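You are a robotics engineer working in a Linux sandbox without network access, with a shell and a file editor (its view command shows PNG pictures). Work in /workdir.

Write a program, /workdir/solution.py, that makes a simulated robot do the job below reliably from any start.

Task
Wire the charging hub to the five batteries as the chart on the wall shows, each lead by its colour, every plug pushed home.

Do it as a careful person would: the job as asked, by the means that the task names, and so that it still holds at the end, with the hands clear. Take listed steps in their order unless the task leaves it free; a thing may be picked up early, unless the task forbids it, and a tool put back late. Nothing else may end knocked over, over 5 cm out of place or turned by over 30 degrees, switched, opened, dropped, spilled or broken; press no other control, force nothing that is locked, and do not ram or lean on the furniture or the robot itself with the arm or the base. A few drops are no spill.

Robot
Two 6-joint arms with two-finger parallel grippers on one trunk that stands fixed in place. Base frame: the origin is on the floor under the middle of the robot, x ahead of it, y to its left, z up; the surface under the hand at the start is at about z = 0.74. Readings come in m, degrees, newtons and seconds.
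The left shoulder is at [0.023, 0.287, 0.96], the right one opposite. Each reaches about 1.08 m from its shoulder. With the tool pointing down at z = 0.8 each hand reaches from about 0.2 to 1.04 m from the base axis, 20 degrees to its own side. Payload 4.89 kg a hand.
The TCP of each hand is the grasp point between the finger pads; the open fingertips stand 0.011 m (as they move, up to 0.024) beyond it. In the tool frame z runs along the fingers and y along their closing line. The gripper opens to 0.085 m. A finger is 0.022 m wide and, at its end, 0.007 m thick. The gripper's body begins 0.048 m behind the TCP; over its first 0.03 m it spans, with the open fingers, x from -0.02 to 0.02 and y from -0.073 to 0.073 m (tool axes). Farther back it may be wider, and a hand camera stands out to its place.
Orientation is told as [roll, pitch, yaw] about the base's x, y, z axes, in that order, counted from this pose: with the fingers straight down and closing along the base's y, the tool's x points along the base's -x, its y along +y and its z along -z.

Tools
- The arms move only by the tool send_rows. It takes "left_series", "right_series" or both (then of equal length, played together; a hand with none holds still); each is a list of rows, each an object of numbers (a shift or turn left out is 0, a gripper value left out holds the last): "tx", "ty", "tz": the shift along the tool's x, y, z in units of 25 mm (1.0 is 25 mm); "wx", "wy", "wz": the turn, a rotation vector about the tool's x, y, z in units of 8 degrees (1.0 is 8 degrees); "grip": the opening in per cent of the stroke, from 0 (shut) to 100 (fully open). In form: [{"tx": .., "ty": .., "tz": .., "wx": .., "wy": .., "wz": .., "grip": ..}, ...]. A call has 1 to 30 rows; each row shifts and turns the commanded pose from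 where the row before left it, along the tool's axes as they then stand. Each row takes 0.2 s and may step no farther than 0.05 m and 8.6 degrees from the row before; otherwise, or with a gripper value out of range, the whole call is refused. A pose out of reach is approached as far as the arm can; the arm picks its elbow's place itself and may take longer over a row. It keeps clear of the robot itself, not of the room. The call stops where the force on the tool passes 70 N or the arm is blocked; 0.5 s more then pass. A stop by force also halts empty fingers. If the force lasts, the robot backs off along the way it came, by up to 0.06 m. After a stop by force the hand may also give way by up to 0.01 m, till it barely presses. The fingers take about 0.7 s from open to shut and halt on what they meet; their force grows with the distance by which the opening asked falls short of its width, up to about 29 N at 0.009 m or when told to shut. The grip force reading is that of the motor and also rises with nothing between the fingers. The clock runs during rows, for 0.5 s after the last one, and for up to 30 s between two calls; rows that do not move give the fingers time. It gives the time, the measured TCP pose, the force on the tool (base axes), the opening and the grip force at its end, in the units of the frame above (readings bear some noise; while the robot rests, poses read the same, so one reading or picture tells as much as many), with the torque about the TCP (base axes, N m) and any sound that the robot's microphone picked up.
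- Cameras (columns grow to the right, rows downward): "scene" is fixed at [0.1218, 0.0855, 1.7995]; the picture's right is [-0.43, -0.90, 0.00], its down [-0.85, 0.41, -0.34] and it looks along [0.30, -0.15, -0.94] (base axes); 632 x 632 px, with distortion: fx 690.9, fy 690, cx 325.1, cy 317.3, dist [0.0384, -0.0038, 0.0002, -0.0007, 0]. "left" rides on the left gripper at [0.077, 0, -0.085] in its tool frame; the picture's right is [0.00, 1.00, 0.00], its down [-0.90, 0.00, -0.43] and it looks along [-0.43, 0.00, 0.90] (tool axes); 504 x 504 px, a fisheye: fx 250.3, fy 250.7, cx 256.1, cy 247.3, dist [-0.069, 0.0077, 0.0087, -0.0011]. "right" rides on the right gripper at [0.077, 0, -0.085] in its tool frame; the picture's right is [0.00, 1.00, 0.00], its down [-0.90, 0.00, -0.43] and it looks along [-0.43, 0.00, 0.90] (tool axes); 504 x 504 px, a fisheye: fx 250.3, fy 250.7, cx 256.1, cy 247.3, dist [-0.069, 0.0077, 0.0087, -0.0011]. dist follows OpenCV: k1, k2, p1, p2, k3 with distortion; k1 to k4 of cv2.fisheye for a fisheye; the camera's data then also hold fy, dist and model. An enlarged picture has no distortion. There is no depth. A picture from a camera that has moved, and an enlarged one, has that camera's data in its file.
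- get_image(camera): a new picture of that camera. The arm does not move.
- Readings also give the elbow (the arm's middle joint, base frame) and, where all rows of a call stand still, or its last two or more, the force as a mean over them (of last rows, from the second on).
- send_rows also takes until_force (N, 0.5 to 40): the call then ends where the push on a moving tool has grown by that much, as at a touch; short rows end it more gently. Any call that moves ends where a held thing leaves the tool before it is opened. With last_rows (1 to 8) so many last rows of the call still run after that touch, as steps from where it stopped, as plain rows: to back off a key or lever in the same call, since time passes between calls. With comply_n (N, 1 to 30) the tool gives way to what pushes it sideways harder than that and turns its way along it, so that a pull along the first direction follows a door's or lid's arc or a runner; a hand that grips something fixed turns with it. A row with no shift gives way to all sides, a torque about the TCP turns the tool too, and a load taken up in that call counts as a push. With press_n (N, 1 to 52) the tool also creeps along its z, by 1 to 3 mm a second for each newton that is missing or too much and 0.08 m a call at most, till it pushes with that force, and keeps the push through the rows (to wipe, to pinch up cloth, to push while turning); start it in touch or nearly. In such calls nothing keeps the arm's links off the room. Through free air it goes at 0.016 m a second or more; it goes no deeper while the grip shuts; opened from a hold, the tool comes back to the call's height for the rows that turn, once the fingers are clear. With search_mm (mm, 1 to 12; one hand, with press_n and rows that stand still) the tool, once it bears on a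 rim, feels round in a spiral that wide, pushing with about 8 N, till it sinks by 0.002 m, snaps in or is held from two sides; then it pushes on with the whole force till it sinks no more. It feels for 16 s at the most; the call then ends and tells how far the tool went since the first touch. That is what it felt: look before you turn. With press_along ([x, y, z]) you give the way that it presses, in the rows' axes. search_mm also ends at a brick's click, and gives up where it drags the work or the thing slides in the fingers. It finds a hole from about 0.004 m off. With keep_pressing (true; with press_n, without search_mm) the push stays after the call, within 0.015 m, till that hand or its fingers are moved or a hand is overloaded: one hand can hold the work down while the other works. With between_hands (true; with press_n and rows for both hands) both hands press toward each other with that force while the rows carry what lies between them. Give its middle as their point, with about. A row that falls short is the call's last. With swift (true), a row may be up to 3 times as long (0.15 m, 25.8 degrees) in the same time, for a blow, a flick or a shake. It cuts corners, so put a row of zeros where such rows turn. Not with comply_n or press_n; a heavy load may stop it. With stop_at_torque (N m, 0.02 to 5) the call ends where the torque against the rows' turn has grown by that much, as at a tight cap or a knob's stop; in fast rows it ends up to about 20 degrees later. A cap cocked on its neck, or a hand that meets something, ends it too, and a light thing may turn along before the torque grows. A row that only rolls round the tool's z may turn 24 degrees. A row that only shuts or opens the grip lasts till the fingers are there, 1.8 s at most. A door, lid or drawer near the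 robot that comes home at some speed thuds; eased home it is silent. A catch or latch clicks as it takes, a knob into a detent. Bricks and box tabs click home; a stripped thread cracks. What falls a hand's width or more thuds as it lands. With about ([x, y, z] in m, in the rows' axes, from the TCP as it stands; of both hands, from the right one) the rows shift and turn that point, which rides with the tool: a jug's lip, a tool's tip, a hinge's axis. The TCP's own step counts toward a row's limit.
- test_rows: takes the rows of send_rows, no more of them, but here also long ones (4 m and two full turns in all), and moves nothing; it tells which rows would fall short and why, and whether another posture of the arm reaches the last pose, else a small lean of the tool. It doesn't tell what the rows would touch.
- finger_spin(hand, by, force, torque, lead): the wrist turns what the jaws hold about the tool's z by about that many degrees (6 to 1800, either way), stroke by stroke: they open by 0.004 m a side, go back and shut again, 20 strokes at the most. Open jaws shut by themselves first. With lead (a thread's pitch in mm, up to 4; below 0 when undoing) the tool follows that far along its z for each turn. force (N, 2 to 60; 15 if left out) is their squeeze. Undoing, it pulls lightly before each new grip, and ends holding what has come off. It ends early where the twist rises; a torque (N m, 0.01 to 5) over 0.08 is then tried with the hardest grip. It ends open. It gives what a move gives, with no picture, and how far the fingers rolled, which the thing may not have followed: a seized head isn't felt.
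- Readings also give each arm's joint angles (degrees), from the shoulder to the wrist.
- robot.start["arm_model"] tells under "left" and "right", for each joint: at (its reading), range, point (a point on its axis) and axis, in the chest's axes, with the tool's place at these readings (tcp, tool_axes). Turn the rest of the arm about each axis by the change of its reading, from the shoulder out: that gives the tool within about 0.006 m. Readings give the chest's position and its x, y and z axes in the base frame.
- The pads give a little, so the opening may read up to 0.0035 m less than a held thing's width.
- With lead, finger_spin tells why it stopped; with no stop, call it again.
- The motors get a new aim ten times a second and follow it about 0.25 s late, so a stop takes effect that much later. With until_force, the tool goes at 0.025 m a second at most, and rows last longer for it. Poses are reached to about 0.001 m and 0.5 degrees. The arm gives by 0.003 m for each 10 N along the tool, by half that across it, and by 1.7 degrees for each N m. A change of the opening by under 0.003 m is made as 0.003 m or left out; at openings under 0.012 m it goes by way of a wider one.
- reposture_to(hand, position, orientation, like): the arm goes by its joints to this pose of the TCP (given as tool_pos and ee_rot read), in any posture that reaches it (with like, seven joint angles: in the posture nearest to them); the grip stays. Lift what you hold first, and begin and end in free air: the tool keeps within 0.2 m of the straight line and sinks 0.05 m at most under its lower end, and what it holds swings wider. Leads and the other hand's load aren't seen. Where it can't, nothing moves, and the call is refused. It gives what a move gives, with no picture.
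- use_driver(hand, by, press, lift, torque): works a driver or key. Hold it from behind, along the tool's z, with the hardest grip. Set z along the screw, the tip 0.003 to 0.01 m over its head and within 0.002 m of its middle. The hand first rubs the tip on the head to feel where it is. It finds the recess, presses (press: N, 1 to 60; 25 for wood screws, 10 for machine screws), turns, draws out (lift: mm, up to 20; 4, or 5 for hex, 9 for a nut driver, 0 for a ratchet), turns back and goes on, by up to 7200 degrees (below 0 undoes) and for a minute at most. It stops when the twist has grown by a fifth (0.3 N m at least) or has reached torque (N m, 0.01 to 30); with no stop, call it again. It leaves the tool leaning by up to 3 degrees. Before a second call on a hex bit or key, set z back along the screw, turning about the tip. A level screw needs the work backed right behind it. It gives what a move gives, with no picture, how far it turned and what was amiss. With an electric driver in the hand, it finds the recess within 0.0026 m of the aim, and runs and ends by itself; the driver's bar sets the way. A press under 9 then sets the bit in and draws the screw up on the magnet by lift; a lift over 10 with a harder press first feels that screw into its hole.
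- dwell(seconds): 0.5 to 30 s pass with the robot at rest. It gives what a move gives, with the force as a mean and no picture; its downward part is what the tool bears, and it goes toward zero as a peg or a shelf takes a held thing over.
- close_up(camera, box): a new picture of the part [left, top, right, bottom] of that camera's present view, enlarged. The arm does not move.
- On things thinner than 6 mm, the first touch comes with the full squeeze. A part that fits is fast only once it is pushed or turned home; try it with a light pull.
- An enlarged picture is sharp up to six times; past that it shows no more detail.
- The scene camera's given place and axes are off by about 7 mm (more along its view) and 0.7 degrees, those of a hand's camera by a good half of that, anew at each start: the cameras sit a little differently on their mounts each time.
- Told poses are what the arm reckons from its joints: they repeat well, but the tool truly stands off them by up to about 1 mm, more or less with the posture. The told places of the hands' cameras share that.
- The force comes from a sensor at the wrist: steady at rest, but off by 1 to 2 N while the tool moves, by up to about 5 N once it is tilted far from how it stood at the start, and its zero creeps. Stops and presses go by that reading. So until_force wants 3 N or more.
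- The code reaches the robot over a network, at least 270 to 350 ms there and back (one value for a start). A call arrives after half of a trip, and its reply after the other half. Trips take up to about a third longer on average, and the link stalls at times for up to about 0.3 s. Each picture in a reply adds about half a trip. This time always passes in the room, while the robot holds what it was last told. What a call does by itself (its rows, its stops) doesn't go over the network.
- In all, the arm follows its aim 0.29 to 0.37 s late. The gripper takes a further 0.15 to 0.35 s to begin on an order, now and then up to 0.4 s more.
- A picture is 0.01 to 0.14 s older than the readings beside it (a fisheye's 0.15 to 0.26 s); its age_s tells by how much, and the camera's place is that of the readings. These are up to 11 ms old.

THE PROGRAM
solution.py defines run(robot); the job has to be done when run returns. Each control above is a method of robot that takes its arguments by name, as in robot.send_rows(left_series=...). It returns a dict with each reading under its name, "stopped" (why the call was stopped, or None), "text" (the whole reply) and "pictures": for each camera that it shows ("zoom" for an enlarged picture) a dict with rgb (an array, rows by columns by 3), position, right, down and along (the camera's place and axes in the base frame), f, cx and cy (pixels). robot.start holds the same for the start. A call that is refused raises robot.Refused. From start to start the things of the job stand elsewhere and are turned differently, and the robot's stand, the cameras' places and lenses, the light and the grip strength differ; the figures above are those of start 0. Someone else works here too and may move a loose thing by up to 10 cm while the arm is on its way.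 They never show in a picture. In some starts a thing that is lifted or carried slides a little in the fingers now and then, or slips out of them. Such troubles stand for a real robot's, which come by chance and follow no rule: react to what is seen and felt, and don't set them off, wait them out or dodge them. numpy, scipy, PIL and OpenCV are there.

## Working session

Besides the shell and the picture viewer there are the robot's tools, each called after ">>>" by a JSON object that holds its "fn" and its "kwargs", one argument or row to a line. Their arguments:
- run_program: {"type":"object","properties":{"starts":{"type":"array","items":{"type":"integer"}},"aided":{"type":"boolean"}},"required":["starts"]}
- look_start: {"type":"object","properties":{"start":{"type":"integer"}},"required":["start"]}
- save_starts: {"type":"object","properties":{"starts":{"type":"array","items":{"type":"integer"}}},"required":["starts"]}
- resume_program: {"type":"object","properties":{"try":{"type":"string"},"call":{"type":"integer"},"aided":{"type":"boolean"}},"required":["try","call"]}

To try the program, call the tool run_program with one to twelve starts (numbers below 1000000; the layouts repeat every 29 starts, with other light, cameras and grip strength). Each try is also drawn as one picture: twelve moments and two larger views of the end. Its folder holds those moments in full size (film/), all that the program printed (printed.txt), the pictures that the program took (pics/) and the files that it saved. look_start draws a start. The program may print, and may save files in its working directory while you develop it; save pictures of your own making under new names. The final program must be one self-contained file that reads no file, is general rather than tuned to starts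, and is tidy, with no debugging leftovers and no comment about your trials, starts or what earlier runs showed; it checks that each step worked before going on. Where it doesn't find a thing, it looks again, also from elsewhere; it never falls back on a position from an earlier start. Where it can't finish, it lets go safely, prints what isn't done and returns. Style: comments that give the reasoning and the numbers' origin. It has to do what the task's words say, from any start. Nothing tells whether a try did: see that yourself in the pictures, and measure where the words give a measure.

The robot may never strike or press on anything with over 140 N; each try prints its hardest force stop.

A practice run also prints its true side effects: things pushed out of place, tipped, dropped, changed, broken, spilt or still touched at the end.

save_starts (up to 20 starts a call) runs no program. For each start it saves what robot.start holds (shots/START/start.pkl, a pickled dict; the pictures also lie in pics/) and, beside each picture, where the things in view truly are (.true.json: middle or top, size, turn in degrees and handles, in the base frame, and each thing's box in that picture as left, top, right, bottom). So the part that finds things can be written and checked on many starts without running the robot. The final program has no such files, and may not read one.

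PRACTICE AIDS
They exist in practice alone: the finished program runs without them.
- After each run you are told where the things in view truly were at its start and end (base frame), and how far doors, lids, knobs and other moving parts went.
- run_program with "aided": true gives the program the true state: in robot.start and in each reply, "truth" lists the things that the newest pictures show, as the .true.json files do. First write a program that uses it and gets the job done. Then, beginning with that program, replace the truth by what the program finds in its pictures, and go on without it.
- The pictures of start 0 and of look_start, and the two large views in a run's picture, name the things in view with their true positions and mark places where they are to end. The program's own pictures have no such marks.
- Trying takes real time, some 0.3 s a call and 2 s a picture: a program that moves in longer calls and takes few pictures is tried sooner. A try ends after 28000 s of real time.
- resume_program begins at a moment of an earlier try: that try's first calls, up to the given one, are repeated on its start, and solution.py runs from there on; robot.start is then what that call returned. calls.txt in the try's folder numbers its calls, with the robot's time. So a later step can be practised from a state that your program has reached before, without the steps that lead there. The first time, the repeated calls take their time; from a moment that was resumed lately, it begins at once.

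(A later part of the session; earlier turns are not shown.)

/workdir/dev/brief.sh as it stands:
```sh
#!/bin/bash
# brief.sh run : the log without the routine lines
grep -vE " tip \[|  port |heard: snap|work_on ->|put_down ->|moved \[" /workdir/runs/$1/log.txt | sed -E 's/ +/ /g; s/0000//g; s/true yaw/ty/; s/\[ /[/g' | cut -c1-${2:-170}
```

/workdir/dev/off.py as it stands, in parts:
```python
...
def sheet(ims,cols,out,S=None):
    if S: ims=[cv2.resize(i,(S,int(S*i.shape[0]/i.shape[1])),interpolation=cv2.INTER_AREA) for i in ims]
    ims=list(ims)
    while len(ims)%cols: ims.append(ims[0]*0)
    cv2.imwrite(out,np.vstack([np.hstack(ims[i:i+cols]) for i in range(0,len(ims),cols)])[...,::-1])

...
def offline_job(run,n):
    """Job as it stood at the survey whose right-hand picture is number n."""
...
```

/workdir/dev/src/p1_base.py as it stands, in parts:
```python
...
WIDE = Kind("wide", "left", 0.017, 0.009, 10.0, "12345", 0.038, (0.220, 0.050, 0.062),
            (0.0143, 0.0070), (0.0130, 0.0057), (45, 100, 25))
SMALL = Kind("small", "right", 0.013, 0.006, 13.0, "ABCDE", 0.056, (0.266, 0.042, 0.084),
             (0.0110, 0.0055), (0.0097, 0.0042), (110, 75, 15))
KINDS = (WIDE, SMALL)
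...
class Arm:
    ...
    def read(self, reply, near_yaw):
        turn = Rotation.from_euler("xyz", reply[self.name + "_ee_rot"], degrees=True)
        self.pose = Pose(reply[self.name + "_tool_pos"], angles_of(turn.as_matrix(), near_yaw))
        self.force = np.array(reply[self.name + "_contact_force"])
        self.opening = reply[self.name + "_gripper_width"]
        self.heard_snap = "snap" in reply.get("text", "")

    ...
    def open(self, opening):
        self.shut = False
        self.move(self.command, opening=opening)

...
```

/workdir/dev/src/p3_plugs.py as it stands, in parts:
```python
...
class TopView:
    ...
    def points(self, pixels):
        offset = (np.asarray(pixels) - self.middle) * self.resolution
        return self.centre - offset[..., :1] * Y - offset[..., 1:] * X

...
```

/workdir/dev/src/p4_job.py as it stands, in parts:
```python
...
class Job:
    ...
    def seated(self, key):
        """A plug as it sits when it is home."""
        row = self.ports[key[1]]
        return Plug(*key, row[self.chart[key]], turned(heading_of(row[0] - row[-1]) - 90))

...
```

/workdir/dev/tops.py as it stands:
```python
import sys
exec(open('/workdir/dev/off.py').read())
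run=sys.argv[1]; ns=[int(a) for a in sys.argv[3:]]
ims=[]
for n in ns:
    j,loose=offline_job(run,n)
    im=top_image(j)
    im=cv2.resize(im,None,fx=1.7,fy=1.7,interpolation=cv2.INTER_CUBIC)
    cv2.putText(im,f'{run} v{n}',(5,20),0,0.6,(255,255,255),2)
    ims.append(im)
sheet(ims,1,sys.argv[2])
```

View /workdir/v/a.png

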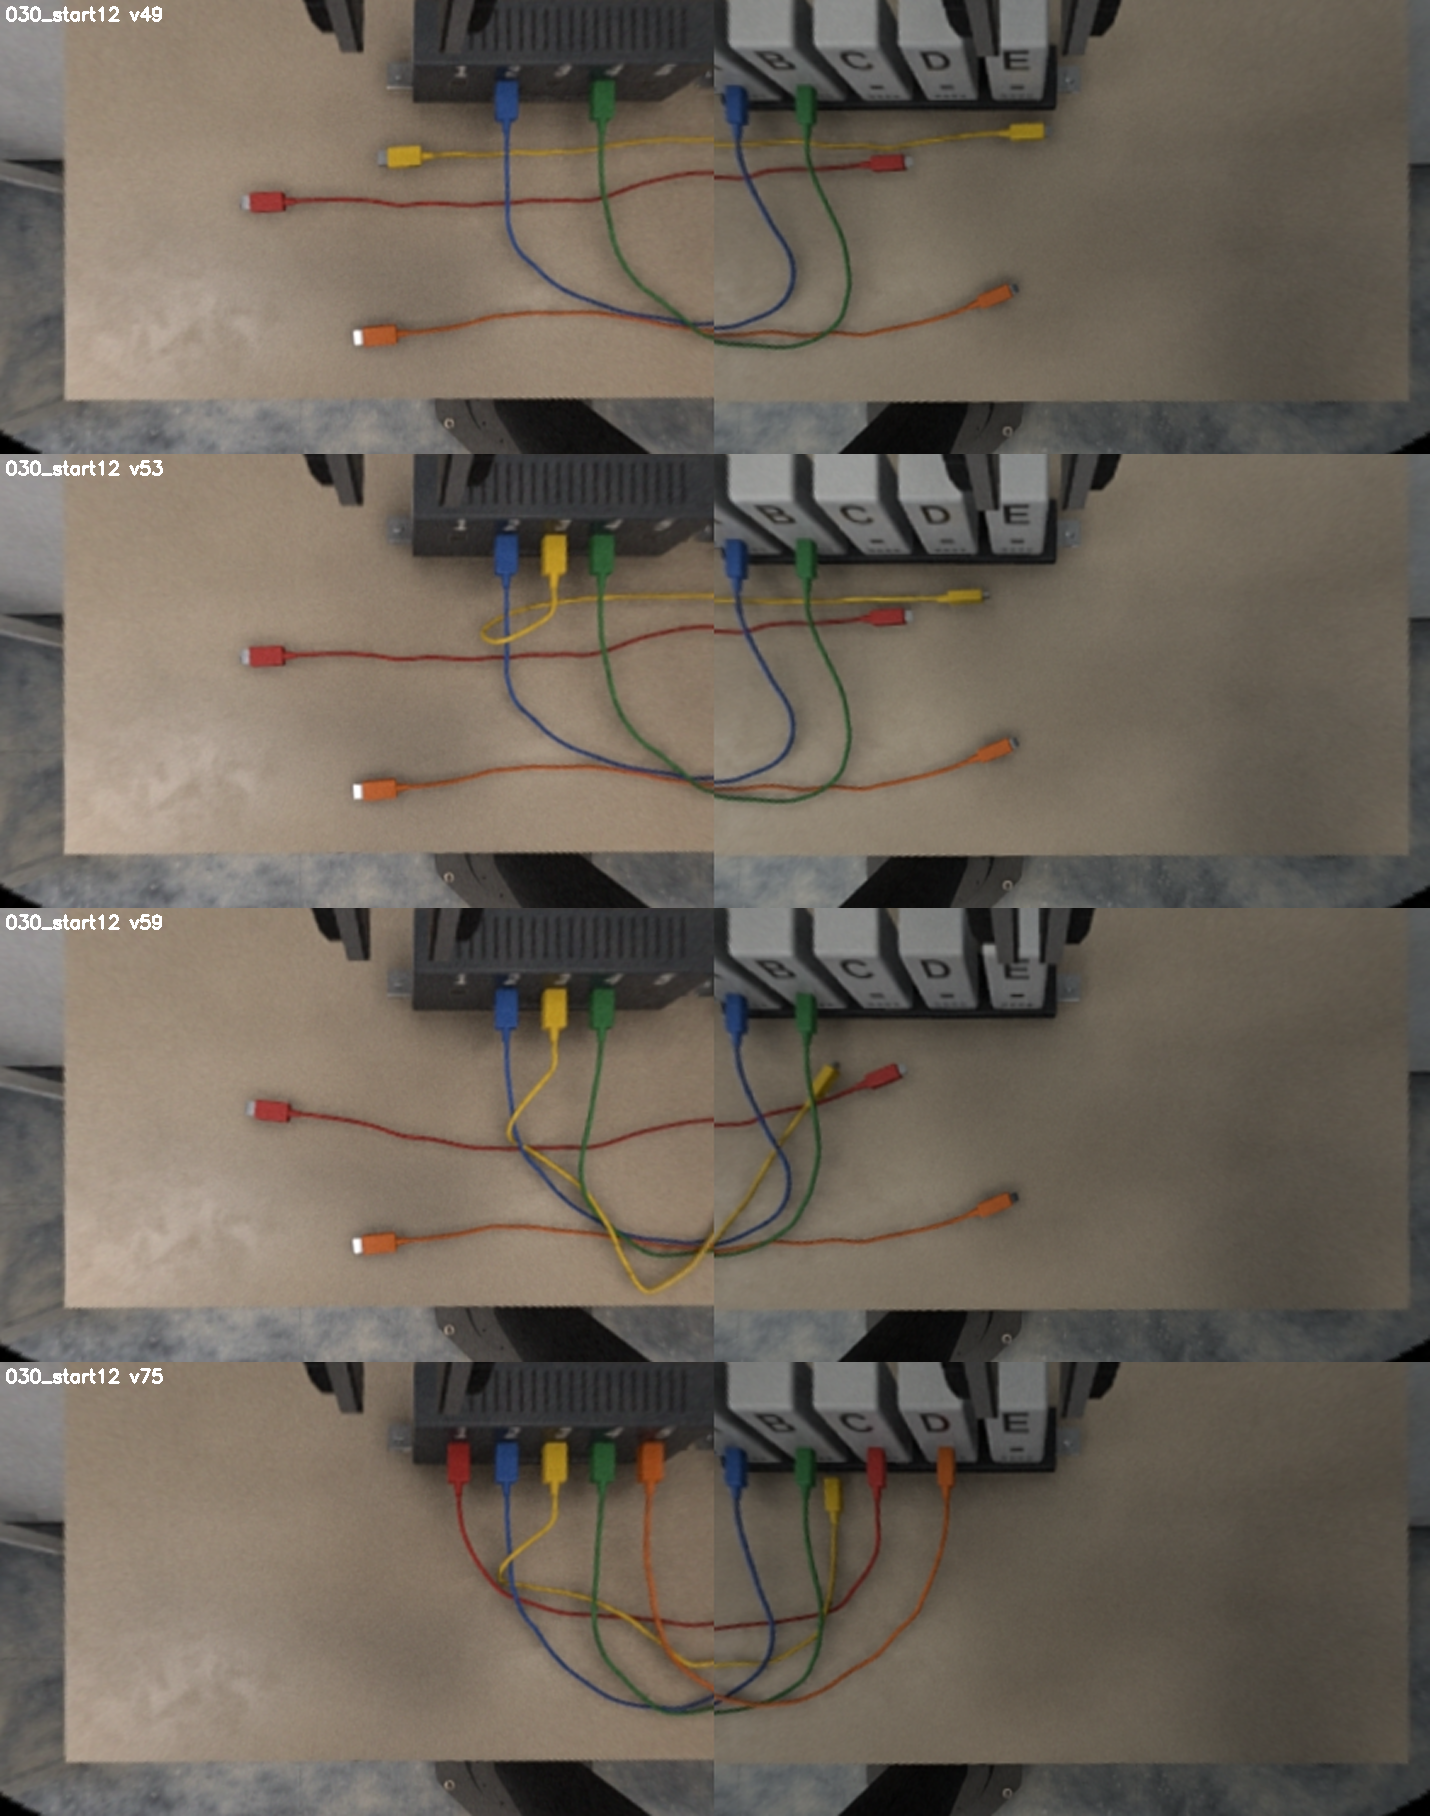

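View /workdir/v/b.png

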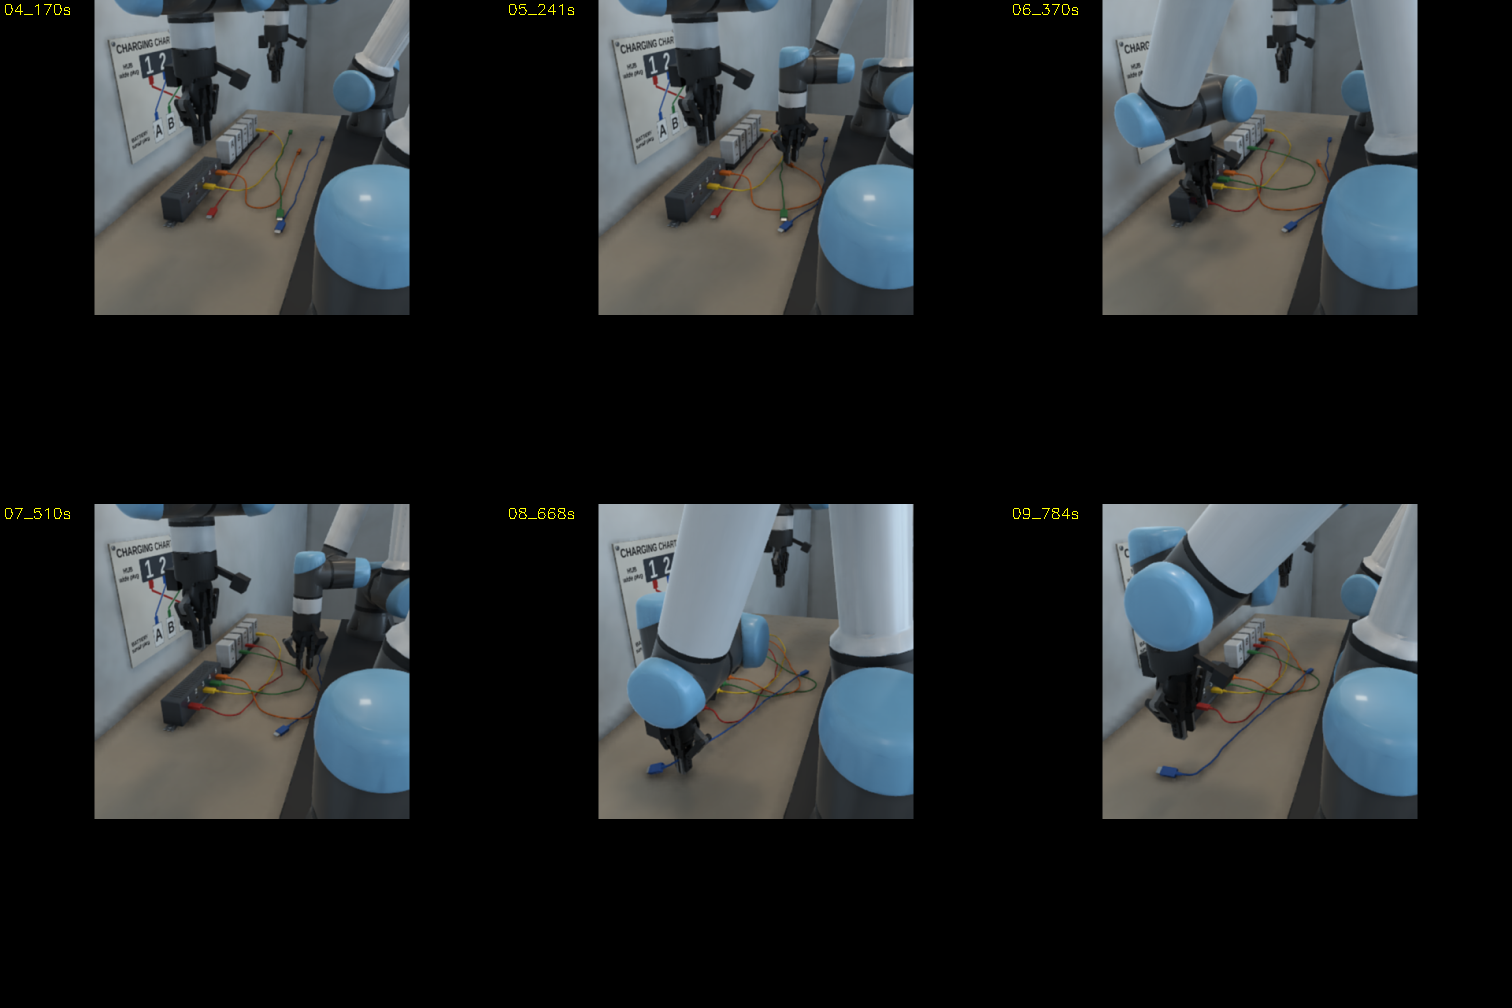

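View /workdir/v/c.png

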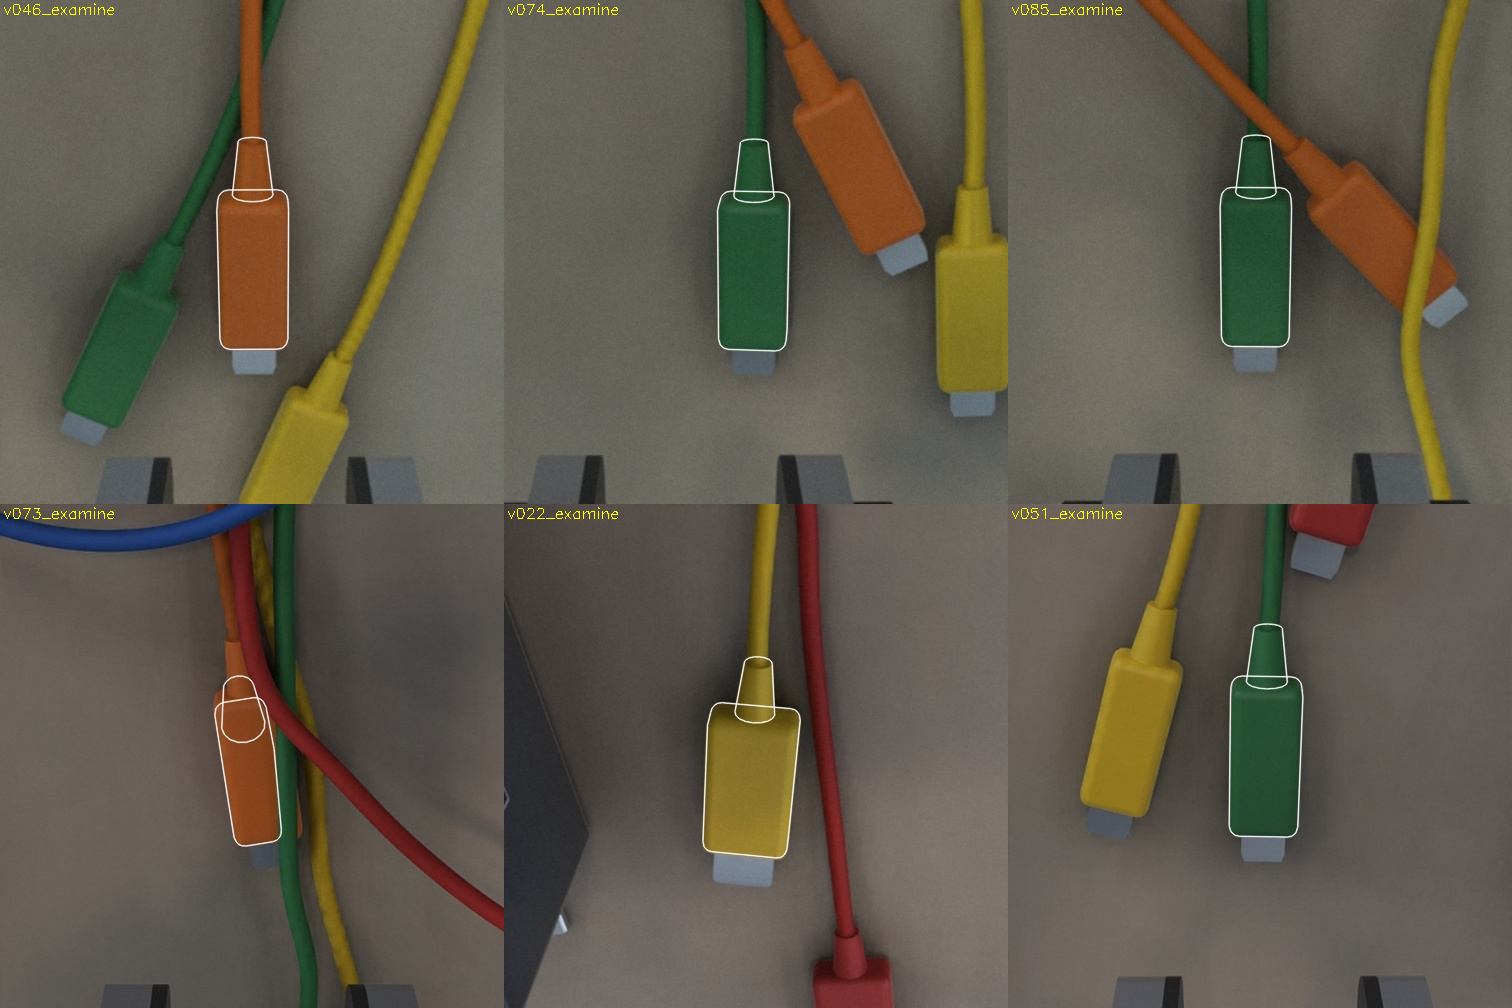

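```bash
cd /workdir; ls runs/030_start19/*.pkl | xargs -n1 basename | sed -n '18,24p;58,74p' | tr '\n' ' '; ls runs/030_start24/*.pkl | xargs -n1 basename | sed -n '70,86p' | tr '\n' ' '; cat dev/dbg.py
```

```text
v018_look_right.pkl v019_find_chart.pkl v020_look_left.pkl v021_look_right.pkl v022_examine.pkl v023_measure_hold.pkl v024_look_left.pkl v058_examine.pkl v059_measure_hold.pkl v060_look_left.pkl v061_look_right.pkl v062_examine.pkl v063_measure_hold.pkl v064_measure_hold.pkl v065_look_left.pkl v066_look_right.pkl v067_look_left.pkl v068_look_right.pkl v069_onto_cord.pkl v070_look_left.pkl v071_look_right.pkl v072_check_port.pkl v073_look_left.pkl v074_look_right.pkl v070_measure_hold.pkl v071_look_left.pkl v072_look_right.pkl v073_examine.pkl v074_look_left.pkl v075_look_right.pkl v076_onto_cord.pkl v077_look_left.pkl v078_look_right.pkl v079_check_port.pkl v080_look_left.pkl v081_look_right.pkl v082_onto_cord.pkl v083_look_left.pkl v084_look_right.pkl v085_examine.pkl v086_measure_hold.pkl 
import sys as _sys
def _fmt(v):
    if isinstance(v,Plug): return f'<{v.colour} {v.kind.name} {np.round(v.middle*1000,1)} a{np.round([v.heading,v.roll,v.pitch],1)}>'
    if isinstance(v,Pose): return f'<{np.round(v.position*1000,1)} {np.round(v.angles,1)}>'
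    if isinstance(v,Arm): return v.name
    if isinstance(v,Kind): return v.name
    if isinstance(v,(View,TopView)): return '_'
    if isinstance(v,(tuple,list)): return '('+', '.join(map(_fmt,v))+')'
    if isinstance(v,(float,np.floating)): return f'{v:.4f}'
    return str(v)
_D=[0]; _J=[None]
def _say(*a): print(f'{_J[0].robot.n:4d} {_J[0].robot.t:6.1f} '+'  '*_D[0]+' '.join(map(_fmt,a)),flush=True)
def _trace(cls,name,before=True,extra=None):
    f=getattr(cls,name)
    def g(self,*a,**k):
        if before: _say(name,*a)
        _D[0]+=1
        try: r=f(self,*a,**k)
        finally: _D[0]-=1
        _say(name,'->',r,*(extra(self,a,r) if extra else ())); return r
    setattr(cls,name,g)
def _true(p):
    t=_TRUTH.get(f'{p.colour} {p.kind.name} plug')
    if not t: return ()
    return ('err',np.round(((p.tip+p.tail)/2-t['centre'])*1000,1),'true yaw',(t['yaw']+270)%360-180,'tilt',t['tilt'],t['foot_top_z'])
_zoom,_look=Arm.zoom,Arm.look
def _z(self,p,r):
    v=_zoom(self,p,r); v.name=keep(_sys._getframe(1).f_code.co_name.strip('<>'),v,err=self.mount_error,chroma=self.bench_chroma,pose=(self.pose.position,self.pose.angles),point=p,bench=_J[0].bench); return v
def _l(self):
    v=_look(self); j=_J[0]; v.name=keep('look_'+self.name,v,err=self.mount_error,chroma=self.bench_chroma,ports={k.name:p for k,p in j.ports.items()},home=[(c,k.name) for c,k in j.plugged],chart={(c,k.name):n for (c,k),n in j.chart.items()}); return v
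Arm.zoom,Arm.look=_z,_l
def _draw(view,p,guess,**kw):
    im=view.rgb.copy()
    for q in p.solids()[:2]: cv2.polylines(im,[cv2.convexHull((view.project(q)*16).astype(np.int32))],True,(255,255,255),1,cv2.LINE_AA,4)
    cv2.imwrite(view.name+'.jpg',im[...,::-1])
    d=_pk.load(open(view.name+'.pkl','rb')); d['guess']=(guess.colour,guess.kind.name,guess.front,guess.axes); d.update(kw); _pk.dump(d,open(view.name+'.pkl','wb'))
_fit=Outline.fit; _best=[0]
def _f(self,guess,spread,contact=None):
    p,s=_fit(self,guess,spread,contact)
    if spread is LYING or spread is TUMBLED: p.__dict__['share']=s
    else:
        _say('fit',self.view.name,p,round(s,2),'moved',np.round((p.front-guess.front)@guess.axes*1000,1),*_true(p)); _draw(self.view,p,guess)
    return p,s
Outline.fit=_f
_fl=fit_loose_plug
def fit_loose_plug(view,rough,kinds,bench):
    p=_fl(view,rough,kinds,bench)
    if p: _say('loose',view.name,p,round(p.__dict__.get('share',0),2),*_true(p))
    else: _say('loose NONE',view.name,rough)
    _draw(view,p or rough,rough,kinds=[k.name for k in kinds]); return p
_fp=find_port
def find_port(view,kind,guess,reach,margin=0.003):
    r=_fp(view,kind,guess,reach,margin)
    if margin<0.003: _say('port',None if r is None else np.round((r-guess)*1000,2))
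    return r
_mv=Arm.move
def _m(self,*path,**k):
    r=_mv(self,*path,**k); fr=_sys._getframe(1)
    if fr.f_code.co_name in('shift','relax'): fr=fr.f_back
    who=fr.f_code.co_name
    if who=='open' and fr.f_back.f_code.co_name=='seize': _say('light ->',self.opening,'asked',k['opening'],'force',_J[0].robot.last.get(self.name+'_grip_force'))
    elif who=='close': _say('close ->',self.opening,_J[0].robot.last.get(self.name+'_grip_force'),'z',round((self.pose.position[2]-FINGERTIP-_J[0].bench)*1000,1))
    elif who in('push_home','plug_in'):
        L=(fr if who=='plug_in' else fr.f_back).f_locals
        if L['held']: _say(' ',k.get('until_force',''),r,'tip',np.round((L['held'].carried(ORIGIN,self.pose).tip-L['port'])*1000,1),np.round(self.pose.angles,1),'F',self.force,self.opening)
    elif not r and 'until_force' not in k: _say('MOVE FAILED',who,self,self.pose,path[-1],self.force)
    elif not r and who in('carry','tow'): _say('FORCE STOP',who,self,self.pose,path[-1],self.force)
    return r
Arm.move=_m
_cr=Arm.can_reach
def _c(self,*p):
    r=_cr(self,*p)
    if not r: _say('NO REACH',self,p[-1],[v[:150] for k,v in _J[0].robot.last.items() if 'fall short' in k])
    return r
Arm.can_reach=_c
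for _n in('work_on','put_down','drag_out','tow','plug_in','inspect','move_aside','plug_in_again','hidden_plugs','tip_over'): _trace(Job,_n)
_trace(Job,'touch_down',False,lambda s,a,r:(a[0],a[1]))
_trace(Job,'carry',False,lambda s,a,r:(a[2],))
_trace(Job,'find_ports',False,lambda s,a,r:([p[[0,4]].ravel() for p in s.ports.values()],[x.mount_error for x in s.arms.values()]))
_trace(Job,'find_chart',False,lambda s,a,r:(''.join(f'{c[0]}{k.labels[n]} ' for (c,k),n in sorted(s.chart.items())),))
_sv=Job.survey
def _s(self,**k):
    r=_sv(self,**k)
    _say('survey',f'v{_N[0]:03d} real {_time.time()-_T0:.0f}',' '.join(f'{p.colour[0]}{p.kind.name[0].upper()}({(p.middle[0]-self.middle[0])*1000:.0f},{p.middle[1]*1000:.0f},{p.heading:.0f})' for p in r),'' if len(r)+len(self.plugged)==10 else 'MISSING')
    return r
Job.survey=_s
_run=run
def run(robot):
    robot=Spy(robot); init=Job.__init__
    def i(self,r): init(self,r); _J[0]=self
    Job.__init__=i
    import io,contextlib
    log=open('log.txt','w'); real=_sys.stdout
    try:
        with contextlib.redirect_stdout(log): _run(robot)
    finally:
        log.close(); T=open('log.txt').read(); j=_J[0]
        print('home',len(j.plugged-j.short.keys()),'steps',sum(j.tries.values()),'drags',T.count('drag_out -> True'),'tows',T.count('tow -> True'),'putdowns',T.count('put_down ->'),'asides',T.count('move_aside -> True'),'snaps',T.count('heard: snap'),'pops',T.count('heard: pop'),'failedmoves',T.count('MOVE FAILED'),'real',round(_time.time()-_T0))
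        for l in T.split('\n'):
            if l.startswith('Not done') or l.startswith('Stopped') or 'STOPPED' in l: print(l[:170])
```

```bash
cd /workdir; python dev/tops.py 030_start19 v/a.png 21 61 66 71; python dev/tops.py 030_start24 v/b.png 21 72 78 84
```

```text
(no output)
```

View /workdir/v/a.png

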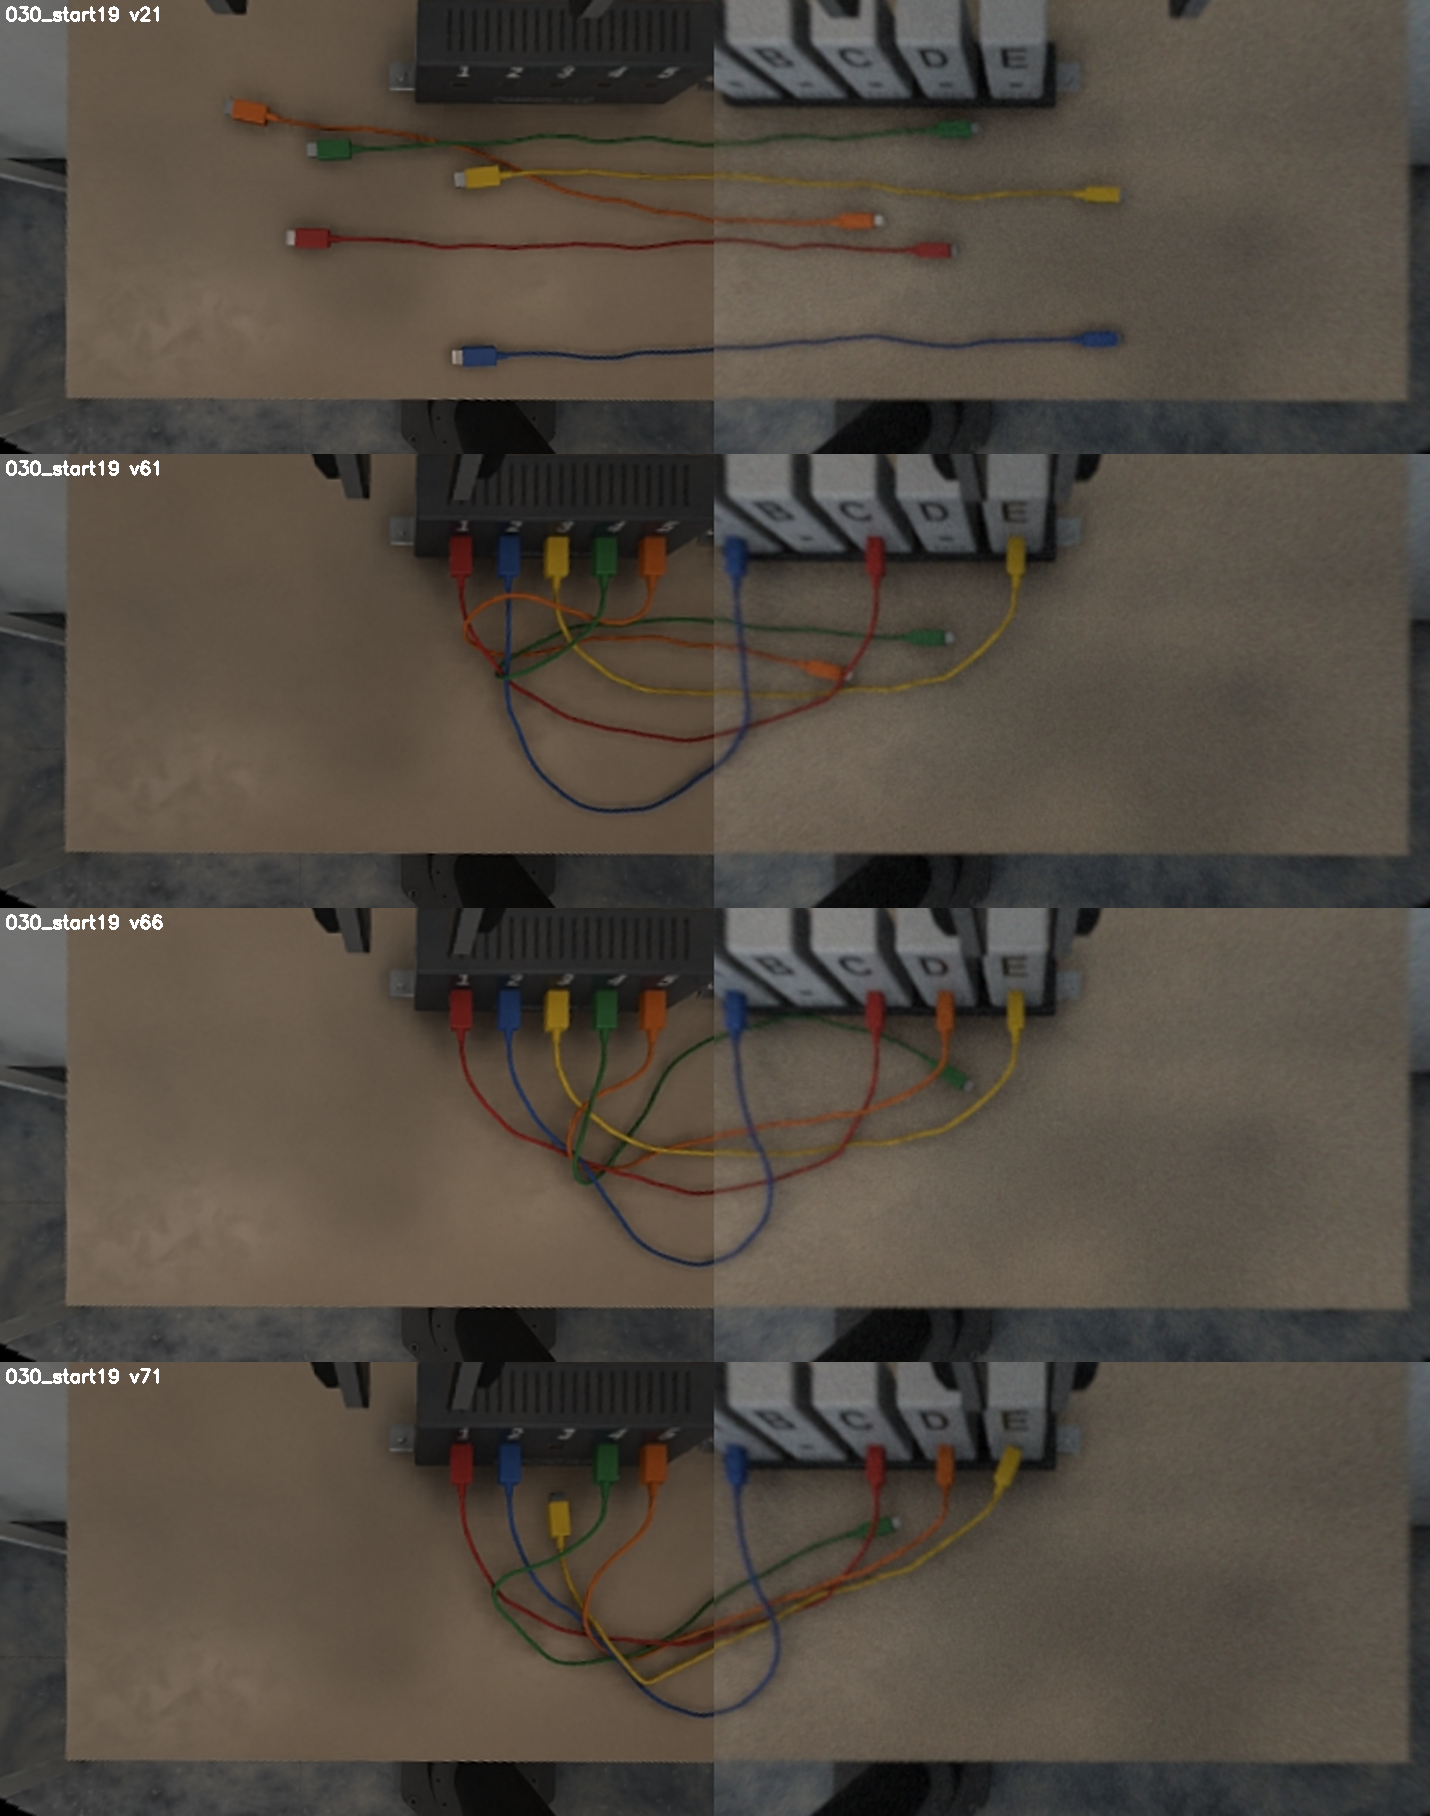

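View /workdir/v/b.png

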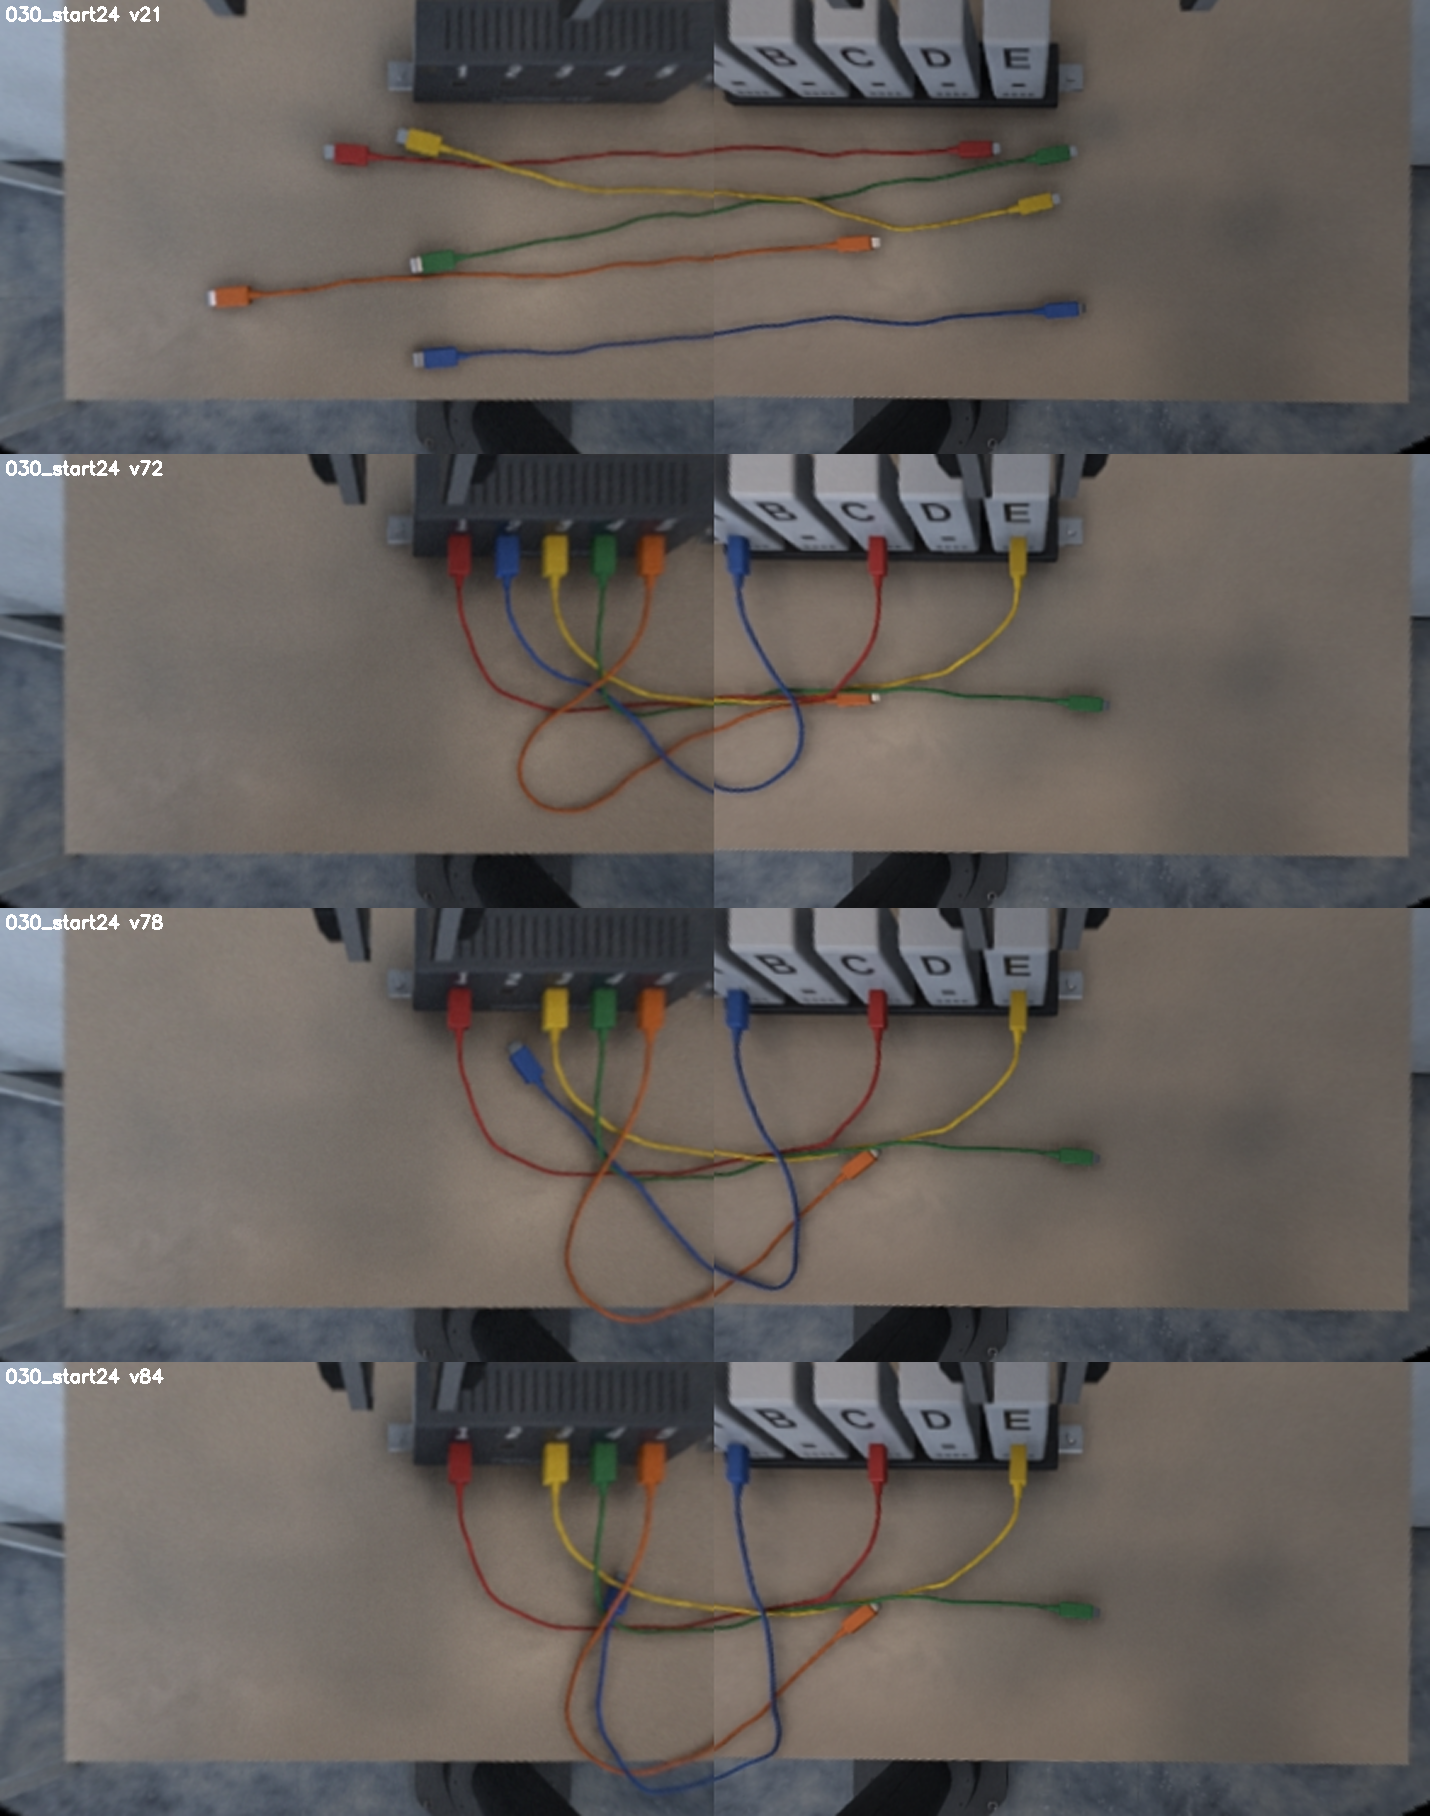

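```bash
cd /workdir; cp -r dev/src dev/src_030; cat dev/cover.py | head -30; cat dev/sub.py; dev/brief.sh 030_start21 170 | sed -n '/^ *162 /,/^ *174 /p'; cat > dev/shapes.py <<'E'
exec(open('/workdir/dev/off.py').read())
import os,re
im=np.full((300,800,3),255,np.uint8)
cols=dict(red=(220,0,0),orange=(255,140,0),yellow=(200,200,0),green=(0,160,0),blue=(0,0,255))
ims={c:im.copy() for c in cols}
for run in sorted(glob.glob('/workdir/runs/030_*')+glob.glob('/workdir/runs/023_*')):
    run=os.path.basename(run)
    ns=[int(re.search(r'survey v(\d+)',l).group(1)) for l in open(f'/workdir/runs/{run}/log.txt') if 'survey v' in l]
    try: j,loose=offline_job(run,ns[-1])
    except IndexError: continue
    for c in cols:
        if (c,WIDE) in j.plugged and (c,SMALL) in j.plugged:
            p=j.top.points(np.argwhere(j.top.strength[c]>0.35)[:,::-1])-j.middle
            for x,y,_ in p:
                u,v=int(400-y*1000),int(10-x*1000)
                if 0<=u<800 and 0<=v<300: ims[c][v,u]=cols[c]
for c in cols:
    a,b=(j.seated((c,k)).tail-j.middle for k in KINDS)
    half=np.linalg.norm(a-b)/2; depth=np.sqrt(2*(0.47/np.pi)**2-half**2) if half<0.21 else 0.07
    depth=max(depth,0.08)
    t=np.linspace(0,np.pi,50)
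    pts=(a+b)/2+np.cos(t)[:,None]*(a-b)/2-np.sin(t)[:,None]*depth*X
    cv2.polylines(ims[c],[np.int32(np.c_[400-pts[:,1]*1000,10-pts[:,0]*1000])],False,(0,0,0),1)
    print(c,half*2,depth)
sheet(list(ims.values()),2,'/workdir/v/a.png')
E
python dev/shapes.py
```

```text
exec(open('/workdir/dev/off.py').read())
import json
ST=L('/workdir/dev/stations.pkl')
def true_job(n):
    j=Job(types.SimpleNamespace(start=L(f'/workdir/shots/{n}/start.pkl')))
    x,y=ST[n]
    j.ports={WIDE:row_of_ports(WIDE,np.array([x,y,0.776])),SMALL:row_of_ports(SMALL,np.array([x,y-0.310,0.776]))}
    j.middle=np.mean([p[2] for p in j.ports.values()],axis=0); j.bench=0.74
    T={}
    for f in ('scene','left','right'):
        T.update({t['name']:t for t in json.load(open(f'/workdir/shots/{n}/pics/000_{f}.true.json'))['things']})
    plugs=[]
    for name,t in T.items():
        if name.endswith('plug'):
            c,k,_=name.split(); k=KN[k]; h=(t['yaw']+270)%360-180; ax=turned(h)
            front=np.array(t['centre'])+(40-k.blade*1000)/2000*ax[:,0]; front[2]=0.7445
            plugs.append(Plug(c,k,front,ax))
    return j,plugs
if __name__=='__main__':
  for n in range(29):
    j,plugs=true_job(n); out=[]
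    for p in plugs:
        g=[x for x in j.grips(p) if x[0] is j.arms[p.kind]]
        if not g: out.append(f'{p.colour[0]}{p.kind.name[0].upper()}({p.middle[0]:.3f},{p.middle[1]:.2f},d{j.distance_to_face(p)*1000:.0f},h{p.heading:.0f}{",other arm" if j.grips(p) else ""})')
    print(n,ST[n][0].round(2),len(plugs),' '.join(out))
def sub(p,*pairs):
    p='/workdir/dev/'+p
    s=open(p).read()
    for a,b in pairs:
        assert s.count(a)==1,(p,a,s.count(a))
        s=s.replace(a,b)
    open(p,'w').write(s)
 162 259.5 survey v048 real 724 oW(-215,186,96) oS(-101,-341,-63) yS(-75,-374,-84) gS(-116,-368,-90) bW(-236,88,99) bS(-152,-453,-81) 
 162 259.5 work_on <orange small [340.3 -340.8 746.3] a[-63. 0. -0.]>
 162 259.5 move_aside <orange small [340.3 -340.8 746.3] a[-63. 0. -0.]>
 162 259.5 move_aside -> False
 162 259.5 drag_out <orange small [340.3 -340.8 746.3] a[-63. 0. -0.]>
 162 259.5 drag_out -> False
 162 259.5 tow <orange small [340.3 -340.8 746.3] a[-63. 0. -0.]>
 169 272.1 touch_down -> 0.0034 right <[254.1 -123.3 764.3] [-75. 0. 0.]>
 171 274.8 tow -> True
 174 278.3 survey v051 real 754 oW(-215,187,93) oS(-101,-341,-63) yS(-75,-374,-84) gS(-116,-368,-90) bW(-236,88,99) bS(-151,-453,-81) 
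red 0.3865874411447922 0.08603043949943114
orange 0.29058626651385383 0.1537972833361165
yellow 0.422583274557764 0.08
green 0.2165935005940659 0.1817567407506168
blue 0.23659716156123659 0.1754113585788456
```

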